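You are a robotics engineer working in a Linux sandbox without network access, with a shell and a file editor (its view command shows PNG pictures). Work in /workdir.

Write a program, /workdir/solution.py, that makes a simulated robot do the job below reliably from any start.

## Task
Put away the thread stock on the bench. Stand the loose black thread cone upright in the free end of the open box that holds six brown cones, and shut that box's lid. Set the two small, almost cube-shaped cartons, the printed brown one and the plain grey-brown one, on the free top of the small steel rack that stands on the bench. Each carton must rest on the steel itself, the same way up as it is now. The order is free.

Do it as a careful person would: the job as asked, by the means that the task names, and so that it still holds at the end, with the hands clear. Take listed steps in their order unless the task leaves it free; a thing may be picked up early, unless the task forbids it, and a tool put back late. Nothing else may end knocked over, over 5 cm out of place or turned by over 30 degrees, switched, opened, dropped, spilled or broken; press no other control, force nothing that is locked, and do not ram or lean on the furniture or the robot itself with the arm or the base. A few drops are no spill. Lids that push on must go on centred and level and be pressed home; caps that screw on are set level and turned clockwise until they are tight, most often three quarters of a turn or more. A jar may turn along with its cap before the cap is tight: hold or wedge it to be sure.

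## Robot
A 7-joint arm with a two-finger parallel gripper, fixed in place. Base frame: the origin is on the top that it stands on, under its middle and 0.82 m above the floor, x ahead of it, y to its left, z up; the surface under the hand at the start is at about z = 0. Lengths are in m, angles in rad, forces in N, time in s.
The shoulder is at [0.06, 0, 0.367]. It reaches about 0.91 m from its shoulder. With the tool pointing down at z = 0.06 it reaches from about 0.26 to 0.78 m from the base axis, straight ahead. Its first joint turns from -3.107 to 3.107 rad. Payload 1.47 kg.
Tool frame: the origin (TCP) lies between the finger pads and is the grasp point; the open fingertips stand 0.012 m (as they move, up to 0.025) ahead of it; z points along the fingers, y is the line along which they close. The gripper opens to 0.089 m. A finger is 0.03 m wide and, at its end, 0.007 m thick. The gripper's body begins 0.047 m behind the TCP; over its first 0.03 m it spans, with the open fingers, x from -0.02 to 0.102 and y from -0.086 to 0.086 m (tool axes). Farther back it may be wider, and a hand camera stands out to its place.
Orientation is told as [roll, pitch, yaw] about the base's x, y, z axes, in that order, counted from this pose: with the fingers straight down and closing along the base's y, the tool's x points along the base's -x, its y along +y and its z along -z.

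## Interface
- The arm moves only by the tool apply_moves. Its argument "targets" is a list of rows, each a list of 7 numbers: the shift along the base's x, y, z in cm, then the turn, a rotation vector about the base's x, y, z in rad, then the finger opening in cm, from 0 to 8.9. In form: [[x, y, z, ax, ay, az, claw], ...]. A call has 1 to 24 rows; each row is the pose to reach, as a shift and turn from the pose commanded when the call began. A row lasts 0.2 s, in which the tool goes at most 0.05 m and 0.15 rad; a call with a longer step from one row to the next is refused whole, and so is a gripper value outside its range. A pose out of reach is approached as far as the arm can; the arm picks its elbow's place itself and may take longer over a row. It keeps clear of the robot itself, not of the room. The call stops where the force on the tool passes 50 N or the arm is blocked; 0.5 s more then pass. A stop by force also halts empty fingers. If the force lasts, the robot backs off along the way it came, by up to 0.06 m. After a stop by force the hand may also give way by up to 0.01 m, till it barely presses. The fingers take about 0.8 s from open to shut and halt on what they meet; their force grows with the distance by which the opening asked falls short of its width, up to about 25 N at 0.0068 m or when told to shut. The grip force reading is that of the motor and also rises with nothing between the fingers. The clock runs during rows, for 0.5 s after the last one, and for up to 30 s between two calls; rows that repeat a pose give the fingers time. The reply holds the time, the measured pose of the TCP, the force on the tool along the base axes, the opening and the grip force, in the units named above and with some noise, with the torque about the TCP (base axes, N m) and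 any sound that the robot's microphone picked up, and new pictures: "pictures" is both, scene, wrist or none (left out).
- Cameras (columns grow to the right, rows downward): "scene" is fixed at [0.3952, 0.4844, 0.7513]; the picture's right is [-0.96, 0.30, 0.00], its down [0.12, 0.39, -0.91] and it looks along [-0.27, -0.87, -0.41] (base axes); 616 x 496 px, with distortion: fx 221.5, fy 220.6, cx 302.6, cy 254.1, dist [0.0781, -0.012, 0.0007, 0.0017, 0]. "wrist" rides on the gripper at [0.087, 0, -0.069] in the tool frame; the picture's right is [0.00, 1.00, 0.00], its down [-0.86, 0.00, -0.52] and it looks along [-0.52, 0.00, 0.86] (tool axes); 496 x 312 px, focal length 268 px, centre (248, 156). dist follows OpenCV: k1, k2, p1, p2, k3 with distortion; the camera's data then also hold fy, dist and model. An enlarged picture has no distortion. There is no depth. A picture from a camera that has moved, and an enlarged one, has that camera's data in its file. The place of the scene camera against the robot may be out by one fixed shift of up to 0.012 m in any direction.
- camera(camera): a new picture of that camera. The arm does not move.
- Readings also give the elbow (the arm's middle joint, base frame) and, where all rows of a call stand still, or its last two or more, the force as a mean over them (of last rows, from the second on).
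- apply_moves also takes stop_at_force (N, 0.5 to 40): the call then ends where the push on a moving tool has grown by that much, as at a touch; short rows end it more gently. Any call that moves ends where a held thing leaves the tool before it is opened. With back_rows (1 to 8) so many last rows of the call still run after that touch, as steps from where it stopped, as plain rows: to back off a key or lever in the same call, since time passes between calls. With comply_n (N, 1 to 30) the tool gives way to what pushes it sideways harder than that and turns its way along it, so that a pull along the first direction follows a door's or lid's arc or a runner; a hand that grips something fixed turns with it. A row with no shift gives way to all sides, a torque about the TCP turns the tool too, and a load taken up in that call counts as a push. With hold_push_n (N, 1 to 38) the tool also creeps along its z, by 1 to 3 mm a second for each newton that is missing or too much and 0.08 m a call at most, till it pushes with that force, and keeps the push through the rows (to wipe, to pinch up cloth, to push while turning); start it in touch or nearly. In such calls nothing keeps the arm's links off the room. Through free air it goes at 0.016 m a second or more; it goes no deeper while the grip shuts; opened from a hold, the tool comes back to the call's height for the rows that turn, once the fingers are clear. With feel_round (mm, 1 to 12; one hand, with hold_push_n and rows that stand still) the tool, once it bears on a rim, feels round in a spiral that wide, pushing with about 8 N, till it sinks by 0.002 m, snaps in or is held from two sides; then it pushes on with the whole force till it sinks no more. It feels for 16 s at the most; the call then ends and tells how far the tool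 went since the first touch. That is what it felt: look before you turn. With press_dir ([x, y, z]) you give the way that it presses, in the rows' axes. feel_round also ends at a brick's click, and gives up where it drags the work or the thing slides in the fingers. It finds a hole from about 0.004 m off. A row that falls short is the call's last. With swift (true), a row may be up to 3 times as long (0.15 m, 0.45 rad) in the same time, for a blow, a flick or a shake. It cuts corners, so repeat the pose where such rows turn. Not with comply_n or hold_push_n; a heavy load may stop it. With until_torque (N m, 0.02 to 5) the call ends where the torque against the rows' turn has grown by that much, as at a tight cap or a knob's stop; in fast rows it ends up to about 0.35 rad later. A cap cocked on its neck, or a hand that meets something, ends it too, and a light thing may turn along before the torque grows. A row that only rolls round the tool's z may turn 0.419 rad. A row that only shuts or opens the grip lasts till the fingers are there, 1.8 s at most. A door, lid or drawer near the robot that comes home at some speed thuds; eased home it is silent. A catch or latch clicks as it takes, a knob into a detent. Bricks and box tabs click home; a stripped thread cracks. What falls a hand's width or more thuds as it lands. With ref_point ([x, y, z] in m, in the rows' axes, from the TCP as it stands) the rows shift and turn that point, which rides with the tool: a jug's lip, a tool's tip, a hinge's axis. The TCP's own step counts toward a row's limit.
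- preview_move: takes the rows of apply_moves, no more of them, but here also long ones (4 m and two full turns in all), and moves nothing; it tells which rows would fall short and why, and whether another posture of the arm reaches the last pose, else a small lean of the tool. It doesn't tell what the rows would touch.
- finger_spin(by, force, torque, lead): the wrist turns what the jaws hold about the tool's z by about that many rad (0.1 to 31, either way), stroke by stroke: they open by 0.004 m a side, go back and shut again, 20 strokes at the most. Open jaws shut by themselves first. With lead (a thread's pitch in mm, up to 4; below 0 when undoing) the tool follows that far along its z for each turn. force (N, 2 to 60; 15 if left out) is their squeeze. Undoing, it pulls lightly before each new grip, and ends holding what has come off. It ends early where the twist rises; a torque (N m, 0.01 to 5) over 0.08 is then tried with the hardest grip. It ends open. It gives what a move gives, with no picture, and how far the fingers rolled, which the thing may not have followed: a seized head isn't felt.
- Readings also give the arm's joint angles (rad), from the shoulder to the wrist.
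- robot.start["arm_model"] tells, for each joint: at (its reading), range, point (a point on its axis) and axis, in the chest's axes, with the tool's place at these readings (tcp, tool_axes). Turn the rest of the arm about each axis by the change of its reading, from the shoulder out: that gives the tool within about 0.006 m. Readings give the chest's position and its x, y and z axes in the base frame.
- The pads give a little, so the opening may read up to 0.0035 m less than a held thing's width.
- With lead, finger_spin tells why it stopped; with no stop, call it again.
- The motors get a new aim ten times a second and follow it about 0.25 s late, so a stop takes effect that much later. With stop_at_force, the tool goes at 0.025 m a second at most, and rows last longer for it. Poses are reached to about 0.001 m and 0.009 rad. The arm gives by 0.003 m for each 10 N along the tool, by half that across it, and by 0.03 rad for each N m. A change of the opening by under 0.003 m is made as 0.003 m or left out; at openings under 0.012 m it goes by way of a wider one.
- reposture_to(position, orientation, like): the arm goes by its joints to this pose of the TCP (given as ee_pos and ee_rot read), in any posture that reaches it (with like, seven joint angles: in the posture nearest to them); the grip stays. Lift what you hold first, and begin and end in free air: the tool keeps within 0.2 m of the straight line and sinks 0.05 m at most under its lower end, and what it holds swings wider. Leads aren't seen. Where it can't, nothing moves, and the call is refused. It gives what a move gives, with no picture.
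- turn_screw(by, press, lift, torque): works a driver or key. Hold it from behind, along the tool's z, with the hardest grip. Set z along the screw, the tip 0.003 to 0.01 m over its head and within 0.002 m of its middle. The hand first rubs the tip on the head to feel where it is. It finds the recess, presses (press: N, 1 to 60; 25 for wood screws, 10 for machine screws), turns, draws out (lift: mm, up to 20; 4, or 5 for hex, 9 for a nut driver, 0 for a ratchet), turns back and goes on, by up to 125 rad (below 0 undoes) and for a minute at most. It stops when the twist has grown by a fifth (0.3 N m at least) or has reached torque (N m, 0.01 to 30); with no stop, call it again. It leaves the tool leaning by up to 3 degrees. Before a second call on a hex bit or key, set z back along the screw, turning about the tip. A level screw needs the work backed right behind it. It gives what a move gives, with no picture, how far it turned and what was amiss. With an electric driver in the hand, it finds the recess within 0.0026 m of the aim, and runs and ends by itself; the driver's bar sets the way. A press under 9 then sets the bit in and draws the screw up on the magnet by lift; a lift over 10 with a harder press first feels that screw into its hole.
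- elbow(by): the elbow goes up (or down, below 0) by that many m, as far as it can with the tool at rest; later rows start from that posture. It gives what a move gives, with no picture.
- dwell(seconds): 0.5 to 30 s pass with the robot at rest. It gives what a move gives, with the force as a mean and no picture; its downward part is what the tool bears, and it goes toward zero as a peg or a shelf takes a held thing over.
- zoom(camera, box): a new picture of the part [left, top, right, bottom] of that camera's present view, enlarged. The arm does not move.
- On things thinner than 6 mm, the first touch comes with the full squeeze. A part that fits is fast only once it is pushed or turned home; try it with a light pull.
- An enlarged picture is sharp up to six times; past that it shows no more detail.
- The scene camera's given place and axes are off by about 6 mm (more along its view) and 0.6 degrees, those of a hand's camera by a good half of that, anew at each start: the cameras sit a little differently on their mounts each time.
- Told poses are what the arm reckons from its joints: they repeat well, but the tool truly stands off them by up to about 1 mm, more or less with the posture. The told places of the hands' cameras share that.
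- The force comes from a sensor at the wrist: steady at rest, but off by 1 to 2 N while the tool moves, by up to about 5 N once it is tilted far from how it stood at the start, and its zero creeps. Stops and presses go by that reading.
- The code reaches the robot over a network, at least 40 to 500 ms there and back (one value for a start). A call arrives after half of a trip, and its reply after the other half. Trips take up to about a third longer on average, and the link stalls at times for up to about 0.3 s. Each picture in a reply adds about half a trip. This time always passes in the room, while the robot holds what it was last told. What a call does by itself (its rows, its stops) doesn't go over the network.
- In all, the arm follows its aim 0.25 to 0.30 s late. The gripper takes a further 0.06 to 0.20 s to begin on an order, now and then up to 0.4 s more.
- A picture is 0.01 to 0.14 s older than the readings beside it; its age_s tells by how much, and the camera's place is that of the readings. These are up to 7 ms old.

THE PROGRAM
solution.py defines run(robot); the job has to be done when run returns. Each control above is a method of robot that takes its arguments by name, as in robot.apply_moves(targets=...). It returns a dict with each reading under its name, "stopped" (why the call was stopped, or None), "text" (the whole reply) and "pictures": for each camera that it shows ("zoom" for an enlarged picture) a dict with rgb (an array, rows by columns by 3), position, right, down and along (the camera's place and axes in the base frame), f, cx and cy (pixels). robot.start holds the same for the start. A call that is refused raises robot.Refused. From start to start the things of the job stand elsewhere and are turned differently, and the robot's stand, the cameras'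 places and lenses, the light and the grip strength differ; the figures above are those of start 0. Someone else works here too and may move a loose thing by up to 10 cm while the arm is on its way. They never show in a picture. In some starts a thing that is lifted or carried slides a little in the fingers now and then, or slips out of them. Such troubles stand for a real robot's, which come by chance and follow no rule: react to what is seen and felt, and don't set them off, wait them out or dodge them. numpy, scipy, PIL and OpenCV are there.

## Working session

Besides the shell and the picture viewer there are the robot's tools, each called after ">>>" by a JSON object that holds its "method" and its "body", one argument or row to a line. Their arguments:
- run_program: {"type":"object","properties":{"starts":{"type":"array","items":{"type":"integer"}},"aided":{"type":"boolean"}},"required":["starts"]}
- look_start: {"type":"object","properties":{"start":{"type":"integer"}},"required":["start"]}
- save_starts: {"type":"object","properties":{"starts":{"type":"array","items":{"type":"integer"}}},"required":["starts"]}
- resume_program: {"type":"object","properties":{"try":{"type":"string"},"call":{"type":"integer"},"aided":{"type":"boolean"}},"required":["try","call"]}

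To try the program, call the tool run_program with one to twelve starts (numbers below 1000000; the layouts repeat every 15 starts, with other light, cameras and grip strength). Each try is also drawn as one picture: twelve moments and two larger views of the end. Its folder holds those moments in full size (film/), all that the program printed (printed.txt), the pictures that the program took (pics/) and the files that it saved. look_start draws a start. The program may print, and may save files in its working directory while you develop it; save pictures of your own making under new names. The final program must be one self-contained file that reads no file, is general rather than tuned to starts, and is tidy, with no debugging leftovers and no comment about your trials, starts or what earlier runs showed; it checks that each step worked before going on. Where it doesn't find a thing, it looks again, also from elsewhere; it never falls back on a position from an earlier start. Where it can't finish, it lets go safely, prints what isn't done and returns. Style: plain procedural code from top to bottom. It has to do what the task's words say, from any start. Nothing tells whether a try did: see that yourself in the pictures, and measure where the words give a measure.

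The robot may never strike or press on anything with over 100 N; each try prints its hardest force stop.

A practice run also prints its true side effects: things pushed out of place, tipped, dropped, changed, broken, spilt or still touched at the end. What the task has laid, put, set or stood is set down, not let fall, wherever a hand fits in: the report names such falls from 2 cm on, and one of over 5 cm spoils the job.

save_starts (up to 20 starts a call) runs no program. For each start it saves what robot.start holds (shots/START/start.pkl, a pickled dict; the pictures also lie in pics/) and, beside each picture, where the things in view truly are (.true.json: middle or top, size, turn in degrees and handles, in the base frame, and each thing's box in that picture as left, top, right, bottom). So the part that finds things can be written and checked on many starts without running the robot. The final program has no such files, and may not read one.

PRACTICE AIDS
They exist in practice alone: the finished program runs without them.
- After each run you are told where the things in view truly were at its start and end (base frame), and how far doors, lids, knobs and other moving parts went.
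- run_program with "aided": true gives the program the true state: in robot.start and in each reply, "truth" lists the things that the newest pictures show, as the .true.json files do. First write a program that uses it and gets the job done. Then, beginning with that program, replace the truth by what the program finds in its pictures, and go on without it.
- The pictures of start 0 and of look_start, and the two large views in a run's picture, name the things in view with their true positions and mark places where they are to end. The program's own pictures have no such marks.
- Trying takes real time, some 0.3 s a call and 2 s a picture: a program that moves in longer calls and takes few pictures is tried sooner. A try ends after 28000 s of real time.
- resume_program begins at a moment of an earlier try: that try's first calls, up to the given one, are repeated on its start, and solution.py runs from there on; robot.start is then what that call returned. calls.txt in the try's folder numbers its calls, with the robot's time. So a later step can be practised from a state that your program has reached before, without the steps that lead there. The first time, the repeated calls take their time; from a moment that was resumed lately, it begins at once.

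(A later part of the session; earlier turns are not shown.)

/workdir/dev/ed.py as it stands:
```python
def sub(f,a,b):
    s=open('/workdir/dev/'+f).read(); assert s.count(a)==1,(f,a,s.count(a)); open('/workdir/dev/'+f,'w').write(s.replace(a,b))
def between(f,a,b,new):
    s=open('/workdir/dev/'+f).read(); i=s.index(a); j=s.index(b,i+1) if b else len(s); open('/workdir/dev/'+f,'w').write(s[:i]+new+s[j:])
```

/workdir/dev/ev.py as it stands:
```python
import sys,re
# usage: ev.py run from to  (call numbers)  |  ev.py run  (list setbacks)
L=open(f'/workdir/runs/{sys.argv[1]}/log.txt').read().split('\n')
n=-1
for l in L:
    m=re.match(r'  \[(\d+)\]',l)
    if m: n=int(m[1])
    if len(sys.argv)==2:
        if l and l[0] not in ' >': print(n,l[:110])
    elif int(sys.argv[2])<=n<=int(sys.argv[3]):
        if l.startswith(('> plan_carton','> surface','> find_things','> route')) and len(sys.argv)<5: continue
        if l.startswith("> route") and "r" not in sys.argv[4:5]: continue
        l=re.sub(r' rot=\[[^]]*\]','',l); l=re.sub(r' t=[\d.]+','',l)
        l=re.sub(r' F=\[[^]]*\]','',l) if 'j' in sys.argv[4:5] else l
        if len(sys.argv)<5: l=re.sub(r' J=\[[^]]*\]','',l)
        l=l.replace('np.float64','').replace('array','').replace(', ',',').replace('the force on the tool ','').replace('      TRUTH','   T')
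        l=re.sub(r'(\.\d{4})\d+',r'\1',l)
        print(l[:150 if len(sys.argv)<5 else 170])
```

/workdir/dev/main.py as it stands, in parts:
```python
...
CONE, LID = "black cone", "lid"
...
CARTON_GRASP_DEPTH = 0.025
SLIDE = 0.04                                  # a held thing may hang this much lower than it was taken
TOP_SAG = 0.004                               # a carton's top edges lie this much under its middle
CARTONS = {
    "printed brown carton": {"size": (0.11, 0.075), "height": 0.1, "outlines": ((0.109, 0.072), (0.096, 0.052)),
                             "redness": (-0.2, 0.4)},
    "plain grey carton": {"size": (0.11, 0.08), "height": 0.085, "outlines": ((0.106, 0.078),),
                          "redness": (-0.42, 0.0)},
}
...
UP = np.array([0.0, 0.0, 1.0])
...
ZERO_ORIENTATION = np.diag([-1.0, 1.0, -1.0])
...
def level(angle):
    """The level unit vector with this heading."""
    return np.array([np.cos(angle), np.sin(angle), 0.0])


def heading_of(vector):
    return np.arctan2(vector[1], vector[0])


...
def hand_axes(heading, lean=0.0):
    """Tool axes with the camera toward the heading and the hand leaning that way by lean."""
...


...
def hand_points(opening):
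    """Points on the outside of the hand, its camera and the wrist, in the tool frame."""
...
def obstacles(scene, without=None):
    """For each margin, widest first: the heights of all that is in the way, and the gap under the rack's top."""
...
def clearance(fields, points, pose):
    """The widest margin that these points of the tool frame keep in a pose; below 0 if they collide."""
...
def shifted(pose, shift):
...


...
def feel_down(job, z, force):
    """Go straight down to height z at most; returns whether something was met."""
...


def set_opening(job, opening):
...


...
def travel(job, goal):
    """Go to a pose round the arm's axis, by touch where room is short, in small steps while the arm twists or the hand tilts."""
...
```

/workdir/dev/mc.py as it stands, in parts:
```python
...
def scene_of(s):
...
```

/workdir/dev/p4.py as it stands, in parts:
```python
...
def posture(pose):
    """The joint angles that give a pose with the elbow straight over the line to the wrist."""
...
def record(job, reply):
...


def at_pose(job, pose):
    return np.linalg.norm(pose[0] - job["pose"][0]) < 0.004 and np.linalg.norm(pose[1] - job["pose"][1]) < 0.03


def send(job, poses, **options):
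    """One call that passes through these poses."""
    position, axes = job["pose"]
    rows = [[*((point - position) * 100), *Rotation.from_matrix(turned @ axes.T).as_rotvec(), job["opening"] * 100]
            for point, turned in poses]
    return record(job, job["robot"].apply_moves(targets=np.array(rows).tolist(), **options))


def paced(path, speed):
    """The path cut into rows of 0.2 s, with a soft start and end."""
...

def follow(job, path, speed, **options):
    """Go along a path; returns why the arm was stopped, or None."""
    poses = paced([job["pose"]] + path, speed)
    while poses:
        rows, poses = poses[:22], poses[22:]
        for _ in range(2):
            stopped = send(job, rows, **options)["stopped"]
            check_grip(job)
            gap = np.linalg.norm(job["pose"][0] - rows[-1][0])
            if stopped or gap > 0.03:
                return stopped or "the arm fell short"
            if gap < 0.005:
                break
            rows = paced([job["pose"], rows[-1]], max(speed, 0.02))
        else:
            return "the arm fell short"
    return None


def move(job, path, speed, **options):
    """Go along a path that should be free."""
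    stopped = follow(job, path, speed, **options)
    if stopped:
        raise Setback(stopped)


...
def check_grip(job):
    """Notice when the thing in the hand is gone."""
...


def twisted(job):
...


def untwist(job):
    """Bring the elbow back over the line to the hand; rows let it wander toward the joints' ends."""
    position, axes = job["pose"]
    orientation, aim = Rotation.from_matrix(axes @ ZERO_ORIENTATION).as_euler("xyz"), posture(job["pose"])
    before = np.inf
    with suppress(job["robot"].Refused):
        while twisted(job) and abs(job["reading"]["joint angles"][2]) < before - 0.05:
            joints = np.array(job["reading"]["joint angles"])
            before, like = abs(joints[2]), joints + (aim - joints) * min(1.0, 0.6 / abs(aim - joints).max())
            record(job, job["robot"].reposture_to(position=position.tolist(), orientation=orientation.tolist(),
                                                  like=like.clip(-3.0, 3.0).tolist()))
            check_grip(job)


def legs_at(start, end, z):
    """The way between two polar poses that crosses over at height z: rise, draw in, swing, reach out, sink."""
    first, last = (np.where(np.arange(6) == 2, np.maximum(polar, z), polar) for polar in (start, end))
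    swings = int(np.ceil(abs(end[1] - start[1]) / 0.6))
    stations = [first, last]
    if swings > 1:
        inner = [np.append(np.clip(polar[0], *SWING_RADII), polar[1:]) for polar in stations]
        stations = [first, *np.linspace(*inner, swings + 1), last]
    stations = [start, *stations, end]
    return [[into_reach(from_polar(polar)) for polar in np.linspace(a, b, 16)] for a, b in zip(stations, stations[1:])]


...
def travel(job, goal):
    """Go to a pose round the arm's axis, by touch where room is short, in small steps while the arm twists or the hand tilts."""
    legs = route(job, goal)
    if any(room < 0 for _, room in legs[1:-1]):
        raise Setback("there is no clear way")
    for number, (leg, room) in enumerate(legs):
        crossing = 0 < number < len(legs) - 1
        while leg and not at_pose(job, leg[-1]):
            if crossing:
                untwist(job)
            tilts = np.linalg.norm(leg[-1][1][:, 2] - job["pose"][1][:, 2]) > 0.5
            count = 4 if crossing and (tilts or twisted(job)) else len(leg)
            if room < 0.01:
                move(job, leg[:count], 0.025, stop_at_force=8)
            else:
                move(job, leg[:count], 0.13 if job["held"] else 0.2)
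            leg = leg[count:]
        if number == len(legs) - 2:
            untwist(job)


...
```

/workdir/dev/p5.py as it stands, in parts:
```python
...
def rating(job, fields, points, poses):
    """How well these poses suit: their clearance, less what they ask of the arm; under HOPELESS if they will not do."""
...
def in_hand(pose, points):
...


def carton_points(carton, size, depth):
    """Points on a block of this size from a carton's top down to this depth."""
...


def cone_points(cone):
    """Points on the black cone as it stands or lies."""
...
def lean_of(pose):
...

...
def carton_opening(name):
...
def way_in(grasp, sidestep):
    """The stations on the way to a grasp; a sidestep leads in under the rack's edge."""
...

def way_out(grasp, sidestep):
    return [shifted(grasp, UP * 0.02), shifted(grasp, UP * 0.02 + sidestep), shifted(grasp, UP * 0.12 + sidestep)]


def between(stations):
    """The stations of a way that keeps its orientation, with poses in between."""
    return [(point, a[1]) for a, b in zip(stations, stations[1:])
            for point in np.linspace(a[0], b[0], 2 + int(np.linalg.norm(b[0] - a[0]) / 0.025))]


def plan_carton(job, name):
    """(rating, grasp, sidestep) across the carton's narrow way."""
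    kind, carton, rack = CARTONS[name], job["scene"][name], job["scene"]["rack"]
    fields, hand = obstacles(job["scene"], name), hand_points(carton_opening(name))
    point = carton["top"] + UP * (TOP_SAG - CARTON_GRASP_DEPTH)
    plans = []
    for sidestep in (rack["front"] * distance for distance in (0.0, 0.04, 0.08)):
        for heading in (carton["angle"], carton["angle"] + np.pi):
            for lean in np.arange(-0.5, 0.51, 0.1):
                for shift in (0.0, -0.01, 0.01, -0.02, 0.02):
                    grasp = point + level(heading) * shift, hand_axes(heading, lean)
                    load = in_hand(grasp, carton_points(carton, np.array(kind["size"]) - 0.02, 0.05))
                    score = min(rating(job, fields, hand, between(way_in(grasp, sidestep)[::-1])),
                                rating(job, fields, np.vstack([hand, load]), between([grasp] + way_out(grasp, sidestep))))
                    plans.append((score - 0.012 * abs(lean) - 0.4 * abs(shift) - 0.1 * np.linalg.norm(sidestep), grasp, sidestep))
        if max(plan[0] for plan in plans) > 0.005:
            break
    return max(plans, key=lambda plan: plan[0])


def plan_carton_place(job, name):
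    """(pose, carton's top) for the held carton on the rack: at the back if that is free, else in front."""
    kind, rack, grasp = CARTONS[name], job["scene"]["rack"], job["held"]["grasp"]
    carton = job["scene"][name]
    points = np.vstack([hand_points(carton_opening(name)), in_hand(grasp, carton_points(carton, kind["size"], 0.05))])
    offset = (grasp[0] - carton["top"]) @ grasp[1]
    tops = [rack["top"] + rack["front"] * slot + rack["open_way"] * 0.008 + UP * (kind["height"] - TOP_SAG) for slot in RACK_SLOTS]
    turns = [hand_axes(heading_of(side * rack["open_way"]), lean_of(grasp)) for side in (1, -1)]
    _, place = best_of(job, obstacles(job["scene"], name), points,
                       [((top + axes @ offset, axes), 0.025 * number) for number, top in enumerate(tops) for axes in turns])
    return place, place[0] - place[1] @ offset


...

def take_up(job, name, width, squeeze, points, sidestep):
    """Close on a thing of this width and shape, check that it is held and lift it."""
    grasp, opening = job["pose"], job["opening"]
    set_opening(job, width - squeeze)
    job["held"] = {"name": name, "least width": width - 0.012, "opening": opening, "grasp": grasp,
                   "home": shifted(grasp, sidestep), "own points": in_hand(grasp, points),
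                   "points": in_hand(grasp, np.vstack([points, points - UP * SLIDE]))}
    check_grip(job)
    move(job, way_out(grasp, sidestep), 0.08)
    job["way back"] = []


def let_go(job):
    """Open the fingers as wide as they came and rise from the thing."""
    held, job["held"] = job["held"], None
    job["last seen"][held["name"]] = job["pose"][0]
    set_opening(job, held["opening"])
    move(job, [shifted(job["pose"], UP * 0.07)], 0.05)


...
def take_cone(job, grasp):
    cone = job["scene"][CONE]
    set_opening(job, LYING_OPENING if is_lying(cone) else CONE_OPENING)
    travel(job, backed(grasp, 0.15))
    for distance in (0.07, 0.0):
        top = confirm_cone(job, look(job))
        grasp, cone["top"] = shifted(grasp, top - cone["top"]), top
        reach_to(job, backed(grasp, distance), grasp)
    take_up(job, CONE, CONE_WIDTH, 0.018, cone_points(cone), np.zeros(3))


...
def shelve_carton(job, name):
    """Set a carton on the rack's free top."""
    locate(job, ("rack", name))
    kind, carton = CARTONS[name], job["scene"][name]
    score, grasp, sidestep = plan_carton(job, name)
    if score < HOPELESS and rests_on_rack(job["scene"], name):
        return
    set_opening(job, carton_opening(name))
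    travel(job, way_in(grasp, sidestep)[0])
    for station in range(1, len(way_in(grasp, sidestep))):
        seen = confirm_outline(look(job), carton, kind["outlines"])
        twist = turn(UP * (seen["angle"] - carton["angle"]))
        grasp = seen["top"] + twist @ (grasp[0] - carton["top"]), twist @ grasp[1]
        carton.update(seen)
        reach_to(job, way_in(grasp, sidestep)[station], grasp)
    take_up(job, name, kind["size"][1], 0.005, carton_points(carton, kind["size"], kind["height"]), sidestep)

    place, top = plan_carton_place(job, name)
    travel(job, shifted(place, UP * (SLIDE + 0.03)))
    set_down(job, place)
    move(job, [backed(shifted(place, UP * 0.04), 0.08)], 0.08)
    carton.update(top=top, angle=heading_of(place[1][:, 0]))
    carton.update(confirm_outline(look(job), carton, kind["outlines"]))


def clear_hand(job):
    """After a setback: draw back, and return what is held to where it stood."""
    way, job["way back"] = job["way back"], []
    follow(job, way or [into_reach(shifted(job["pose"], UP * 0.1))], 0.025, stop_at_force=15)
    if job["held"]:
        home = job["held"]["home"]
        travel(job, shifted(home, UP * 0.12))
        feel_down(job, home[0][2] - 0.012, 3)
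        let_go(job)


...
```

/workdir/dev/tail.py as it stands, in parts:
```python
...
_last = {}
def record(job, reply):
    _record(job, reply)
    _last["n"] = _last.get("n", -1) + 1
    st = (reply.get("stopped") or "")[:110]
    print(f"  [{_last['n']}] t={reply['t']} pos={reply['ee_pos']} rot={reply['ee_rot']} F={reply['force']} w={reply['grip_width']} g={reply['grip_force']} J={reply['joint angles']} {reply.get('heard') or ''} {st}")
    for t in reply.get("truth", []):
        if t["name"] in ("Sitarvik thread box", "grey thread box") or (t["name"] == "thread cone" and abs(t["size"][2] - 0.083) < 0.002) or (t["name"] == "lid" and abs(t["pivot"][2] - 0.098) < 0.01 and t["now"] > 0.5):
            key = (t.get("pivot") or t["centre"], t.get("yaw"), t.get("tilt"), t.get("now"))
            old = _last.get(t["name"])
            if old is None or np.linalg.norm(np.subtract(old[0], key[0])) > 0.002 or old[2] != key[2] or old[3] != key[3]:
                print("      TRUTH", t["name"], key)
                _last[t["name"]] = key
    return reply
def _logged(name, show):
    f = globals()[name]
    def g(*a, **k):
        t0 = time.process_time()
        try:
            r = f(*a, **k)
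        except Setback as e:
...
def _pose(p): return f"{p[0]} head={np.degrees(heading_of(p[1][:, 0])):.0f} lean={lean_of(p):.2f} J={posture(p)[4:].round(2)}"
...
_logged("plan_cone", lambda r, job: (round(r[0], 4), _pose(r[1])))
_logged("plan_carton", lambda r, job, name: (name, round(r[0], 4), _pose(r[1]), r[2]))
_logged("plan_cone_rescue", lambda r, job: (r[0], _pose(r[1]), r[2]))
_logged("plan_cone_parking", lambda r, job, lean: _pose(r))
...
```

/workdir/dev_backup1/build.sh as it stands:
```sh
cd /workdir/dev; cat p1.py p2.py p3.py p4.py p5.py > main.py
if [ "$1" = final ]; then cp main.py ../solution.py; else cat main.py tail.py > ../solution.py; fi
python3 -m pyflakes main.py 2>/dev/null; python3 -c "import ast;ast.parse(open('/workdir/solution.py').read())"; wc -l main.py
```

>>> {"method": "resume_program", "body": {
  "try": "019_start43",
  "call": 123,
  "aided": true
}}

```text
start 43: the program ran to its end; ended at 344 s after 4 calls; force stops 0; side effects: heap box u1 is still touched; picture: runs/021_start43/film.png
truly, at the start (base frame, m): thread cone middle [0.6, -0.12, 0.042], turned 90.0 degrees; rack box 4 top [0.53, -0.27, 0.003], turned 90.0 degrees; lid middle [0.53, -0.337, 0.154], turned to 105.0 degrees (shut 0.0, open 130.0); Sitarvik thread box middle [0.198, -0.224, 0.05], turned 6.0 degrees; bench rack shelf top [0.162, -0.49, 0.27], turned 90.0 degrees; grey thread box middle [0.09, -0.22, 0.043], turned 90.0 degrees; thread cone middle [0.53, -0.295, 0.048], turned -122.0 degrees; thread cone middle [0.53, -0.247, 0.048], turned -85.0 degrees
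truly, at the end (base frame, m): lid middle [0.53, -0.265, 0.096], turned to -0.0 degrees (shut 0.0, open 130.0); Sitarvik thread box middle [0.199, -0.224, 0.31], turned 6.0 degrees; grey thread box middle [0.09, -0.22, 0.043], turned 90.0 degrees; thread cone middle [-0.014, -0.39, 0.318], turned -143.0 degrees; Sitarvik box of orange thread middle [0.009, -0.49, 0.318], turned -180.0 degrees; lid middle [0.004, -0.49, 0.366], turned to -0.0 degrees (shut 0.0, open 130.0); thread cone middle [-0.051, -0.19, 0.057], turned 130.0 degrees; lid middle [-0.15, -0.215, 0.116], turned to -0.0 degrees (shut 0.0, open 130.0); Sitarvik box of brown thread middle [0.53, -0.27, 0.048], turned 90.0 degrees
truly, parts that move: lid turns from 0 (shut) to 130 (open) degrees: 105 at the start, 105 to 105 on the way, 105 at the end; lid turns from 0 (shut) to 130 (open) degrees: -0 at the start, -0 to -0 on the way, -0 at the end; lid turns from 0 (shut) to 130 (open) degrees: -0 at the start, -0 to -0 on the way, -0 at the end; lid turns from 0 (shut) to 130 (open) degrees: -0 at the start, -0 to -0 on the way, -0 at the end
{'t': 339.3, 'ee_pos': [0.1993, -0.2218, 0.3203], 'ee_rot': [0.004, 0.0, 1.681], 'joint angles': [-0.998, -0.75, -0.007, 2.686, -0.009, 1.208, 0.461], 'elbow': [-0.0278, 0.1362, 0.6171], 'stopped': None} ["out of reach, approached as far as the arm can: row 6 (row 6: the arm would meet the robot's body; short by 0.007 m and 0.0 rad)"]
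{'t': 340.5, 'ee_pos': [0.1993, -0.2218, 0.3202], 'ee_rot': [0.004, 0.0, 1.681], 'joint angles': [-1.0, -0.75, -0.007, 2.686, -0.009, 1.208, 0.461], 'elbow': [-0.0278, 0.1362, 0.6171], 'stopped': None} []
{'t': 341.8, 'ee_pos': [0.1987, -0.2227, 0.327], 'ee_rot': [0.004, 0.0, 1.681], 'joint angles': [-0.998, -0.752, -0.009, 2.667, -0.01, 1.227, 0.459], 'elbow': [-0.0278, 0.1362, 0.6171], 'stopped': None} ["out of reach, approached as far as the arm can: row 2 (row 2: the arm would meet the robot's body; short by 0.003 m and 0.0 rad)"]
{'t': 343.4, 'ee_pos': [0.1988, -0.2224, 0.3356], 'ee_rot': [0.004, 0.0, 1.681], 'joint angles': [-0.998, -0.757, -0.009, 2.646, -0.01, 1.255, 0.459], 'elbow': [-0.0291, 0.1368, 0.6159], 'stopped': None} ["out of reach, approached as far as the arm can: row 3 (row 3: the arm would meet the robot's body; short by 0.007 m and 0.0 rad)"]
```

```bash
cd /workdir/dev; python - <<'EOF'
from ed import *
sub('tail.py','''                _last[t["name"]] = key
''','''                _last[t["name"]] = key
        elif t["name"] != "lid" and "centre" in t:
            seen = _last.setdefault("all" + t["name"], [])
            d = min([np.linalg.norm(np.subtract(p, t["centre"])) for p in seen] + [1])
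            if d > 0.0025:
                if d < 0.03: print("BUMPED", t["name"], t["centre"], round(d, 4))
                seen.append(t["centre"])
''')
between('p4.py','def at_pose','def send','''def pose_gap(a, b):
    """How far two poses are apart; a turn counts as the way that it takes the camera."""
    return max(np.linalg.norm(a[0] - b[0]), 0.13 * np.linalg.norm(a[1] - b[1]))


''')
sub('p4.py','while leg and not at_pose(job, leg[-1]):','while leg and pose_gap(job["pose"], leg[-1]) > 0.004:')
between('p4.py','def follow','def move(','''def swivel_toward(job, joints):
    """Take up the posture nearest to these joint angles while the hand stays where it is."""
    position, axes = job["pose"]
    orientation = Rotation.from_matrix(axes @ ZERO_ORIENTATION).as_euler("xyz")
    with suppress(job["robot"].Refused):
        record(job, job["robot"].reposture_to(position=position.tolist(), orientation=orientation.tolist(),
                                              like=joints.clip(-3.0, 3.0).tolist()))
    check_grip(job)


def follow(job, path, speed, **options):
    """Go along a path, with the elbow turned aside if the arm is in its own way; returns why it was stopped, or None."""
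    poses, swivels = paced([job["pose"]] + path, speed), [0.0, 0.3, -0.6]
    while poses:
        rows = poses[:22]
        stopped = send(job, rows, **options)["stopped"]
        check_grip(job)
        if stopped:
            return stopped
        if np.linalg.norm(job["pose"][0] - rows[-1][0]) < 0.005:
            poses = poses[len(rows):]
            continue
        if not swivels:
            return "the arm fell short"
        swivel = swivels.pop(0)
        if swivel:
            swivel_toward(job, job["reading"]["joint angles"] + swivel * np.array([-1, 0, 1, 0, 0, 0, 0]))
        reached = np.argmin([pose_gap(job["pose"], row) for row in rows])
        poses = paced([job["pose"]] + (poses[reached + 1:] or poses[-1:]), speed)
    return None


''')
between('p4.py','def untwist','def legs_at','''def untwist(job):
    """Bring the elbow back over the line to the hand; rows let it wander toward the joints' ends."""
    aim, before = posture(job["pose"]), np.inf
    while twisted(job) and abs(job["reading"]["joint angles"][2]) < before - 0.05:
        joints = np.array(job["reading"]["joint angles"])
        before = abs(joints[2])
        swivel_toward(job, joints + (aim - joints) * min(1.0, 0.6 / abs(aim - joints).max()))


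''')
EOF
grep -n "at_pose" p*.py; sh build.sh; cd ..; python dev/ev.py 019_start42 190 206 j | cut -c1-150
```

```text
1396 main.py
  [190] pos=[0.1711,-0.3535,0.6342] w=0.0884 g=0.1 J=[-0.895,0.34,-0.187,0.695,-0.44,2.512,1.51]  
  [191] pos=[0.1695,-0.3503,0.6336] w=0.0884 g=0.2 J=[-0.892,0.314,-0.185,0.737,-0.436,2.499,1.522]  
  [192] pos=[0.1724,-0.3263,0.5567] w=0.0884 g=0.0 J=[-0.883,-0.075,-0.138,1.452,-0.293,2.114,1.194]  
  [193] pos=[0.1598,-0.221,0.2449] w=0.0884 g=0.2 J=[-0.44,-0.948,-0.716,2.871,-0.616,1.161,-0.654]  
  [194] pos=[0.1593,-0.2213,0.2254] w=0.0884 g=0.1 J=[-0.447,-0.902,-0.759,2.904,-0.654,1.086,-0.651]  
  [195] pos=[0.1594,-0.2213,0.2256] w=0.0884 g=0.1 J=[-0.447,-0.904,-0.759,2.904,-0.654,1.086,-0.651]  
> confirm_outline (1.0s) ({'score': 0.7358,'top': ([ 0.1611,-0.2211, 0.096 ]),'angle': (0.0047)},([0.001,0.   ,0.   ]))
  [196] pos=[0.1615,-0.2213,0.1498] w=0.0884 g=0.0 J=[-0.393,-0.586,-0.969,2.985,-0.798,0.689,-0.613]  
  [197] pos=[0.1615,-0.2213,0.1499] w=0.0884 g=0.0 J=[-0.393,-0.586,-0.969,2.985,-0.799,0.689,-0.613]  
> confirm_outline (0.9s) ({'score': 0.7065,'top': ([ 0.1591,-0.2211, 0.096 ]),'angle': (0.0181)},([-0.002,-0.   , 0.   ]))
  [198] pos=[0.159,-0.2209,0.0746] w=0.0884 g=0.1 J=[0.293,-0.55,-1.829,2.894,-1.422,0.538,-0.194]  
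  [199] pos=[0.1589,-0.2208,0.0748] w=0.074 g=10.2 J=[0.29,-0.548,-1.827,2.896,-1.422,0.538,-0.194]  
  [200] pos=[0.1588,-0.2214,0.1948] w=0.074 g=9.7 J=[-0.286,-0.962,-0.997,2.93,-0.897,1.087,-0.496]  
   T Sitarvik thread box ([0.16,-0.221,0.17],91.0,0,None)
  [201] pos=[0.1592,-0.2208,0.5146] w=0.074 g=10.0 J=[-0.162,-0.904,-0.452,2.082,-0.375,1.892,-0.588]  
   T Sitarvik thread box ([0.161,-0.221,0.49],91.0,0,None)
  [202] pos=[0.1578,-0.2836,0.5145] w=0.074 g=9.8 J=[-0.309,-0.707,-0.536,1.984,-0.351,1.777,-0.192]  
   T Sitarvik thread box ([0.159,-0.284,0.483],55.0,1,None)
  [203] pos=[0.1579,-0.2836,0.5143] w=0.074 g=9.9 J=[-0.883,-0.569,-0.225,2.002,-0.122,1.695,-0.475]  
   T Sitarvik thread box ([0.159,-0.284,0.483],55.0,0,None)
  [204] pos=[0.1577,-0.2834,0.5147] w=0.074 g=10.2 J=[-1.246,-0.55,0.005,2.004,0.002,1.684,-0.628]  
  [205] pos=[0.0637,-0.5159,0.5151] w=0.074 g=9.7 J=[-1.503,0.202,-0.079,1.246,0.021,1.696,1.415]  
   T Sitarvik thread box ([0.063,-0.516,0.478],-81.0,1,None)
  [206] pos=[0.0526,-0.5294,0.5141] w=0.074 g=9.8 J=[-1.571,0.258,-0.021,1.175,0.009,1.712,1.552]  
   T Sitarvik thread box ([0.052,-0.529,0.477],-90.0,1,None)
```

>>> {"method": "run_program", "body": {
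  "starts": [42,43],
  "aided": true
}}

```text
start 42: the program ran to its end; ended at 426 s after 158 calls; force stops 0; side effects: none; picture: runs/022_start42/film.png
truly, at the start (base frame, m): thread cone middle [0.5, -0.12, 0.042], turned 90.0 degrees; lid middle [0.43, -0.337, 0.154], turned to 105.0 degrees (shut 0.0, open 130.0); Sitarvik thread box middle [0.16, -0.22, 0.05], turned 90.0 degrees; bench rack shelf top [0.062, -0.49, 0.27], turned 90.0 degrees; grey thread box middle [0.004, -0.205, 0.043], turned 133.0 degrees
truly, at the end (base frame, m): lid middle [0.43, -0.265, 0.096], turned to -0.0 degrees (shut 0.0, open 130.0); Sitarvik thread box middle [0.051, -0.53, 0.32], turned -90.0 degrees; bench rack shelf top [0.062, -0.49, 0.27], turned 90.0 degrees; grey thread box middle [0.054, -0.409, 0.313], turned 0.0 degrees; lid middle [-0.096, -0.49, 0.366], turned to -0.0 degrees (shut 0.0, open 130.0); Sitarvik box of orange thread middle [-0.091, -0.49, 0.318], turned -180.0 degrees; Sitarvik box of blue thread middle [-0.31, -0.49, 0.318], turned -180.0 degrees
truly, parts that move: lid turns from 0 (shut) to 130 (open) degrees: 105 at the start, -0 to 105 on the way, -0 at the end; lid turns from 0 (shut) to 130 (open) degrees: 105 at the start, -0 to 105 on the way, -0 at the end; lid turns from 0 (shut) to 130 (open) degrees: -0 at the start, -0 to -0 on the way, -0 at the end; sample drawer slides from 0 (shut) to 320 (open) mm: 0 at the start, 0 to 0 on the way, 0 at the end; lid turns from 0 (shut) to 130 (open) degrees: -0 at the start, -0 to -0 on the way, -0 at the end; lid turns from 0 (shut) to 130 (open) degrees: -0 at the start, -0 to -0 on the way, -0 at the end; stationery drawer slides from 0 (shut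) to 320 (open) mm: 0 at the start, 0 to 0 on the way, 0 at the end
The job is done.

start 43: the program ran to its end; ended at 1275 s after 528 calls; force stops 0; side effects: heap box u2 tipped; picture: runs/022_start43/film.png
truly, at the start (base frame, m): thread cone middle [0.6, -0.12, 0.042], turned 90.0 degrees; rack box 4 top [0.53, -0.27, 0.003], turned 90.0 degrees; lid middle [0.53, -0.337, 0.154], turned to 105.0 degrees (shut 0.0, open 130.0); Sitarvik thread box middle [0.198, -0.224, 0.05], turned 6.0 degrees; bench rack shelf top [0.162, -0.49, 0.27], turned 90.0 degrees; grey thread box middle [0.09, -0.22, 0.043], turned 90.0 degrees; thread cone middle [0.53, -0.295, 0.048], turned -122.0 degrees; thread cone middle [0.53, -0.247, 0.048], turned -85.0 degrees
truly, at the end (base frame, m): lid middle [0.53, -0.265, 0.096], turned to -0.0 degrees (shut 0.0, open 130.0); Sitarvik thread box middle [0.173, -0.529, 0.32], turned 90.0 degrees; bench rack shelf top [0.162, -0.49, 0.27], turned 90.0 degrees; grey thread box middle [0.158, -0.408, 0.325], turned 69.0 degrees; lid middle [0.004, -0.49, 0.366], turned to -0.0 degrees (shut 0.0, open 130.0); thread cone middle [-0.014, -0.39, 0.318], turned -143.0 degrees; Sitarvik box of orange thread middle [0.009, -0.49, 0.318], turned -180.0 degrees
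truly, parts that move: lid turns from 0 (shut) to 130 (open) degrees: 105 at the start, -0 to 105 on the way, -0 at the end; lid turns from 0 (shut) to 130 (open) degrees: 105 at the start, -0 to 105 on the way, -0 at the end; lid turns from 0 (shut) to 130 (open) degrees: -0 at the start, -0 to -0 on the way, -0 at the end; lid turns from 0 (shut) to 130 (open) degrees: -0 at the start, -0 to -0 on the way, -0 at the end; sample drawer slides from 0 (shut) to 320 (open) mm: 0 at the start, 0 to 0 on the way, 0 at the end; lid turns from 0 (shut) to 130 (open) degrees: -0 at the start, -0 to -0 on the way, -0 at the end; lid turns from 0 (shut) to 130 (open) degrees: -0 at the start, -0 to -0 on the way, -0 at the end; stationery drawer slides from 0 (shut) to 320 (open) mm: 0 at the start, 0 to 0 on the way, 0 at the end
plain grey carton: it does not stand where it should
plain grey carton: it does not stand where it should
plain grey carton: the plain grey carton was not found
plain grey carton: the plain grey carton was not found
plain grey carton: the plain grey carton was not found
plain grey carton: the plain grey carton was not found
plain grey carton: the plain grey carton was not found
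plain grey carton: the plain grey carton was not found
Not done: plain grey carton
```

```bash
cd /workdir; python dev/sm.py 022; python dev/ev.py 022_start43 | head -3; grep -n "TRUTH grey" runs/022_start43/log.txt | cut -c1-150
```

```text
022_start42 calls 157 t=425.5 |J3|<=1.08@3 |J5|<=0.83@145 J6>=0.07@123 |J7|<=2.79@6
     157:The job is done.
022_start43 calls 525 t=1274.3 |J3|<=1.89@169 |J5|<=1.94@169 J6>=0.09@121 |J7|<=2.54@178
     141:plain grey carton: it does not stand where it should
     185:plain grey carton: it does not stand where it should
     357:plain grey carton: the plain grey carton was not found
     455:plain grey carton: the plain grey carton was not found
     476:plain grey carton: the plain grey carton was not found
     490:plain grey carton: the plain grey carton was not found
     506:plain grey carton: the plain grey carton was not found
     522:plain grey carton: the plain grey carton was not found
     525:Not done: plain grey carton
141 plain grey carton: it does not stand where it should
185 plain grey carton: it does not stand where it should
357 plain grey carton: the plain grey carton was not found
5:      TRUTH grey thread box ([0.09, -0.22, 0.043], 90.0, 0, None)
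218:      TRUTH grey thread box ([0.132, -0.306, 0.043], 92.0, 0, None)
263:      TRUTH grey thread box ([0.132, -0.306, 0.162], 92.0, 0, None)
266:      TRUTH grey thread box ([0.131, -0.293, 0.25], 93.0, 43, None)
268:      TRUTH grey thread box ([0.131, -0.286, 0.358], 91.0, 64, None)
270:      TRUTH grey thread box ([0.13, -0.286, 0.464], 92.0, 63, None)
272:      TRUTH grey thread box ([0.13, -0.285, 0.466], 92.0, 63, None)
274:      TRUTH grey thread box ([0.143, -0.309, 0.465], 75.0, 66, None)
278:      TRUTH grey thread box ([0.195, -0.407, 0.466], -1.0, 64, None)
280:      TRUTH grey thread box ([0.194, -0.407, 0.366], -2.0, 63, None)
282:      TRUTH grey thread box ([0.194, -0.408, 0.339], -1.0, 63, None)
284:      TRUTH grey thread box ([0.158, -0.408, 0.325], 69.0, 90, None)
```

```bash
cd /workdir; python dev/ev.py 022_start43 163 185 r | cut -c1-200; grep -n "find_things\|plan_carton" runs/022_start43/log.txt | sed -n 1,8p | cut -c1-900 | sed 's/np.float64//g; s/array//g' | grep -o "'rack'.*\|plan_carton.*" | cut -c1-300
```

```text
  [163] pos=[0.1164,-0.2955,0.3832] F=[0.3,-0.5,-0.3] w=0.0888 g=0.0 J=[-0.641,-0.768,-0.454,2.459,-0.483,1.407,-1.114]  
  [164] pos=[0.1288,-0.2564,0.3669] F=[0.3,-0.2,-0.2] w=0.0888 g=0.0 J=[-0.232,-1.267,-0.614,2.632,-0.754,1.581,-2.162]  
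  [165] pos=[0.1295,-0.2573,0.2073] F=[0.1,-0.1,0.0] w=0.0888 g=0.1 J=[-0.344,-1.239,-1.077,2.964,-1.208,1.227,-2.084]  
  [166] pos=[0.1295,-0.2573,0.2073] F=[0.2,-0.4,-0.1] w=0.0888 g=0.1 J=[-0.346,-1.239,-1.075,2.965,-1.21,1.227,-2.084]  
> confirm_outline (0.6s) ({'score': 0.7311,'top': ([ 0.132 ,-0.3053, 0.081 ]),'angle': (-1.5311)},([-0.0001, 0.0015, 0.    ]))
  [167] pos=[0.1303,-0.2703,0.133] F=[0.2,0.3,0.0] w=0.0888 g=0.0 J=[-0.18,-1.077,-1.48,2.937,-1.583,1.031,-1.922]  
  [168] pos=[0.1303,-0.2702,0.1331] F=[0.3,0.1,-0.1] w=0.0888 g=0.0 J=[-0.182,-1.079,-1.48,2.937,-1.583,1.031,-1.922]  
> confirm_outline (0.6s) ({'score': 0.6557,'top': ([ 0.1321,-0.3078, 0.081 ]),'angle': (-1.5177)},([ 0.0001,-0.0025, 0.    ]))
  [169] pos=[0.131,-0.2877,0.0604] F=[0.3,0.2,0.2] w=0.0888 g=0.1 J=[0.094,-1.093,-1.888,2.81,-1.939,0.962,-1.766]  
  [170] pos=[0.1312,-0.2878,0.0607] F=[0.3,-0.3,1.1] w=0.0792 g=11.5 J=[0.094,-1.093,-1.888,2.812,-1.939,0.962,-1.768]  
  [171] pos=[0.1308,-0.2876,0.1805] F=[0.4,-0.1,-2.1] w=0.0792 g=10.8 J=[-0.225,-1.126,-1.272,2.889,-1.365,1.114,-2.026]  
   T grey thread box ([0.132,-0.306,0.162],92.0,0,None)
> route (0.6s) ((0.5),[-0.01,0.02,0.02])
  [172] pos=[0.1305,-0.2874,0.2833] F=[0.3,2.4,-4.3] w=0.0789 g=10.1 J=[-0.246,-1.229,-0.894,2.761,-0.993,1.365,-2.133]  
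   T grey thread box ([0.131,-0.293,0.25],93.0,43,None)
  [173] pos=[0.1313,-0.288,0.3923] F=[0.4,0.1,-2.2] w=0.0789 g=10.5 J=[-0.182,-1.166,-0.653,2.503,-0.766,1.574,-2.183]  
   T grey thread box ([0.131,-0.286,0.358],91.0,64,None)
  [174] pos=[0.1305,-0.288,0.4986] F=[0.4,0.2,-2.5] w=0.0789 g=10.6 J=[-0.127,-1.03,-0.531,2.176,-0.641,1.759,-2.243]  
   T grey thread box ([0.13,-0.286,0.464],92.0,63,None)
  [175] pos=[0.1306,-0.2869,0.5011] F=[0.1,0.1,-2.1] w=0.0789 g=9.9 J=[-0.127,-1.026,-0.527,2.169,-0.639,1.765,-2.243]  
   T grey thread box ([0.13,-0.285,0.466],92.0,63,None)
  [176] pos=[0.1417,-0.3128,0.4999] F=[0.3,0.6,-2.5] w=0.0789 g=10.6 J=[-0.161,-0.855,-0.592,2.08,-0.586,1.719,-2.012]  
   T grey thread box ([0.143,-0.309,0.465],75.0,66,None)
  [177] pos=[0.1418,-0.3131,0.5002] F=[0.4,-0.2,-2.4] w=0.0789 g=9.9 J=[-0.787,-0.651,-0.295,2.119,-0.283,1.529,-2.346]  
  [178] pos=[0.1417,-0.3132,0.4998] F=[0.4,0.0,-2.3] w=0.0789 g=10.0 J=[-1.215,-0.609,-0.03,2.128,-0.094,1.484,-2.543]  
  [179] pos=[0.1934,-0.4071,0.5004] F=[-0.1,-0.1,-2.3] w=0.0789 g=10.5 J=[-1.342,-0.08,0.185,1.628,-0.169,1.67,-1.173]  
   T grey thread box ([0.195,-0.407,0.466],-1.0,64,None)
  [180] pos=[0.1919,-0.4074,0.4004] F=[0.3,-0.2,-2.3] w=0.0789 g=10.2 J=[-1.319,-0.11,0.157,1.944,-0.176,1.393,-1.122]  
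   T grey thread box ([0.194,-0.407,0.366],-2.0,63,None)
  [181] pos=[0.1919,-0.4082,0.373] F=[0.4,-0.4,-2.3] w=0.0789 g=10.5 J=[-1.312,-0.098,0.147,2.011,-0.182,1.318,-1.108]  stopped in row 13: changed by as much as was asked
   T grey thread box ([0.194,-0.408,0.339],-1.0,63,None)
  [182] pos=[0.1923,-0.4076,0.3734] F=[0.2,-0.3,-0.1] w=0.0888 g=0.1 J=[-1.311,-0.101,0.148,2.012,-0.182,1.318,-1.107]  
   T grey thread box ([0.158,-0.408,0.325],69.0,90,None)
  [183] pos=[0.192,-0.4077,0.4432] F=[0.1,-0.3,-0.6] w=0.0888 g=0.0 J=[-1.293,-0.106,0.133,1.82,-0.176,1.513,-1.14]  
> set_down (0.0s) [ 0.1926 -0.4075  0.3304] head=0 lean=0.20 J=[-0.2   1.2  -1.07]
  [184] pos=[0.2091,-0.4074,0.4489] F=[0.1,-0.2,-0.2] w=0.0888 g=0.1 J=[-1.274,-0.086,0.148,1.78,-0.169,1.532,-1.117]  
  [185] pos=[0.2088,-0.4075,0.4488] F=[0.1,-0.2,-0.3] w=0.0888 g=0.0 J=[-1.274,-0.086,0.147,1.782,-0.169,1.532,-1.117]  
> confirm_outline SETBACK it does not stand where it should
plain grey carton: it does not stand where it should
'rack': {'score': 0.6680012345314026, 'top': ([ 0.1645, -0.4917,  0.27  ]), 'angle': (1.570796326794901), 'front': ([-0.,  1.,  0.]), 'open_way': ([ 1.,  0., -0.])}, 'box': {'score': 0.8113211989402771, 'top': ([ 0.5305, -0.2694,  0.097 ]), 'angle': (-0.0025811631816159072), 'free_way': ([-1.    ,  
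plan_carton (2.8s) ('printed brown carton', (0.004), '[ 0.1971 -0.2238  0.075 ] head=-84 lean=-0.00 J=[-0.    0.1   0.45]', ([-0.,  0.,  0.]))
plan_carton (2.6s) ('plain grey carton', (-0.0039), '[ 0.0908 -0.2197  0.06  ] head=-90 lean=-0.00 J=[ 0.01 -0.05  0.13]', ([-0.,  0.,  0.]))
plan_carton (2.8s) ('printed brown carton', (0.004), '[ 0.1971 -0.2238  0.075 ] head=-84 lean=-0.00 J=[-0.    0.1   0.45]', ([-0.,  0.,  0.]))
plan_carton (0.9s) ('plain grey carton', (0.0071), '[ 0.0908 -0.2197  0.06  ] head=-90 lean=-0.00 J=[ 0.01 -0.05  0.13]', ([-0.,  0.,  0.]))
plan_carton (3.3s) ('plain grey carton', (-0.0142), '[ 0.1308 -0.2868  0.06  ] head=94 lean=0.20 J=[ 0.2  -0.29 -3.06]', ([-0.,  0.,  0.]))
```

```bash
cd /workdir/dev; python - <<'EOF'
from ed import *
between('p5.py','def way_out','def between','''def way_out(grasp, sidestep=0.0, retreat=0.0):
    """The stations on the way up from a grasp; a retreat takes the load out from under the rack's edge."""
    return [shifted(grasp, shift) for shift in (UP * 0.02, UP * 0.02 + sidestep, UP * 0.12 + sidestep + retreat)]


''')
between('p5.py','def plan_carton(','def plan_carton_place','''def plan_retreat(rack, fields, points):
    """The least shift after which these points rise past the rack's edge."""
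    shifts = [way * distance for distance in np.arange(0.0, 0.08, 0.01) for way in (rack["front"], rack["open_way"])]
    return max(shifts, key=lambda shift: min(0.01, *(clearance(fields, points, (shift + UP * z, np.eye(3)))
                                                     for z in np.arange(0.12, 0.33, 0.04))))


def plan_carton(job, name):
    """(rating, grasp, sidestep, retreat) across the carton's narrow way."""
    kind, carton, rack = CARTONS[name], job["scene"][name], job["scene"]["rack"]
    fields, hand = obstacles(job["scene"], name), hand_points(carton_opening(name))
    point, core = carton["top"] + UP * (TOP_SAG - CARTON_GRASP_DEPTH), carton_points(carton, np.array(kind["size"]) - 0.02, 0.05)
    plans = []
    for sidestep in (rack["front"] * distance for distance in (0.0, 0.04, 0.08)):
        retreat = plan_retreat(rack, fields, carton_points(carton, kind["size"], 0.05) + sidestep)
        for heading, lean, shift in product((carton["angle"], carton["angle"] + np.pi), np.arange(-0.5, 0.51, 0.1),
                                            (0.0, -0.01, 0.01, -0.02, 0.02)):
            grasp = point + level(heading) * shift, hand_axes(heading, lean)
            way = [grasp] + way_out(grasp, sidestep, retreat)
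            way.append(shifted(way[-1], UP * max(0.0, rack["top"][2] + 0.05 - way[-1][0][2])))
            score = min(rating(job, fields, hand, between(way_in(grasp, sidestep)[::-1])),
                        rating(job, fields, np.vstack([hand, in_hand(grasp, core)]), between(way)))
            plans.append((score - 0.012 * abs(lean) - 0.4 * abs(shift) - 0.1 * np.linalg.norm(sidestep), grasp, sidestep, retreat))
        if max(plan[0] for plan in plans) > 0.005:
            break
    return max(plans, key=lambda plan: plan[0])


''')
between('p5.py','def take_up','def let_go','''def take_up(job, name, width, squeeze, points, way):
    """Close on a thing of this width and shape, check that it is held and lift it along this way."""
    grasp, opening = job["pose"], job["opening"]
    set_opening(job, width - squeeze)
    job["held"] = {"name": name, "least width": width - 0.012, "opening": opening, "grasp": grasp, "way": way,
                   "own points": in_hand(grasp, points), "points": in_hand(grasp, np.vstack([points, points - UP * SLIDE]))}
    check_grip(job)
    move(job, way, 0.08)
    job["way back"] = []


''')
sub('p5.py','cone_points(cone), np.zeros(3))','cone_points(cone), way_out(job["pose"]))')
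sub('p5.py','score, grasp, sidestep = plan_carton(job, name)','score, grasp, sidestep, retreat = plan_carton(job, name)')
sub('p5.py','''kind["height"]), sidestep)
''','''kind["height"]),
            way_out(job["pose"], sidestep, retreat))
''')
sub('p5.py','''        home = job["held"]["home"]
        travel(job, shifted(home, UP * 0.12))
        feel_down(job, home[0][2] - 0.012, 3)
''','''        _, low, high = job["held"]["way"]
        travel(job, high)
        follow(job, [low, shifted(low, -UP * 0.032)], 0.015, stop_at_force=3)
''')
sub('tail.py','_pose(r[1]), r[2]))\n_logged("plan_cone_rescue"','_pose(r[1]), r[2], r[3]))\n_logged("plan_cone_rescue"')
EOF
sh build.sh; cd ..; cat > dev/d18.py <<'EOF'
import sys; sys.path.insert(0,'dev')
from mc import *
base=scene_of(13) if os.path.exists('dev/scene13.pkl') else scene_of(11)
print(base['rack'])
for x,y,a in ((0.082,-0.306,92),(0.082,-0.32,92),(0.12,-0.32,60),(0.05,-0.31,0),(0.05,-0.33,10),(0.2,-0.31,92),(0.26,-0.33,130),(0.0,-0.3,92),(0.04,-0.22,90)):
    sc=copy.deepcopy(base); sc['box']['lid']=0.0; sc[CONE]=None
    sc['printed brown carton']=None
    x+=sc['rack']['top'][0]-0.112
    sc['plain grey carton']={'top':np.array([x,y,0.081]),'angle':np.radians(a)}
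    t=time.time(); r=plan_carton({'scene':sc,'failed poses':[]},'plain grey carton')
    print(round(x,3),y,a,round(r[0],4),r[1][0].round(3),round(np.degrees(heading_of(r[1][1][:,0]))),round(lean_of(r[1]),2),r[2].round(2),r[3].round(2),'%.1fs'%(time.time()-t))
EOF
python dev/d18.py
```

```text
1405 main.py
{'score': 0.7051447033882141, 'top': array([ 0.111, -0.49 ,  0.268]), 'angle': np.float64(-1.5707963267948966), 'front': array([-0.,  1., -0.]), 'open_way': array([ 1.,  0., -0.])}
0.081 -0.306 92 -0.0148 [ 0.08  -0.286  0.06 ] 92 0.1 [-0.  0. -0.] [-0.    0.04 -0.  ] 4.2s
0.081 -0.32 92 -0.0242 [ 0.08 -0.31  0.06] 92 0.2 [-0.  0. -0.] [-0.    0.05 -0.  ] 4.6s
0.119 -0.32 60 -0.0617 [ 0.119 -0.32   0.06 ] -120 -0.0 [-0.  0. -0.] [-0.    0.06 -0.  ] 5.3s
0.049 -0.31 0 -0.0625 [ 0.049 -0.31   0.06 ] 180 -0.0 [-0.  0. -0.] [-0.    0.03 -0.  ] 4.8s
0.049 -0.33 10 -0.0624 [ 0.049 -0.33   0.06 ] -170 -0.0 [-0.  0. -0.] [-0.    0.05 -0.  ] 5.1s
0.199 -0.31 92 -0.0614 [ 0.199 -0.31   0.06 ] -88 -0.0 [-0.  0. -0.] [-0.    0.04 -0.  ] 4.3s
0.259 -0.33 130 -0.0612 [ 0.259 -0.33   0.06 ] -50 -0.0 [-0.  0. -0.] [-0.    0.02 -0.  ] 4.6s
-0.001 -0.3 92 -0.0159 [-0.001 -0.3    0.06 ] 92 0.1 [-0.  0. -0.] [-0.    0.03 -0.  ] 4.6s
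0.039 -0.22 90 0.0025 [ 0.039 -0.22   0.06 ] -90 -0.0 [-0.  0. -0.] [-0.  0. -0.] 2.4s
```

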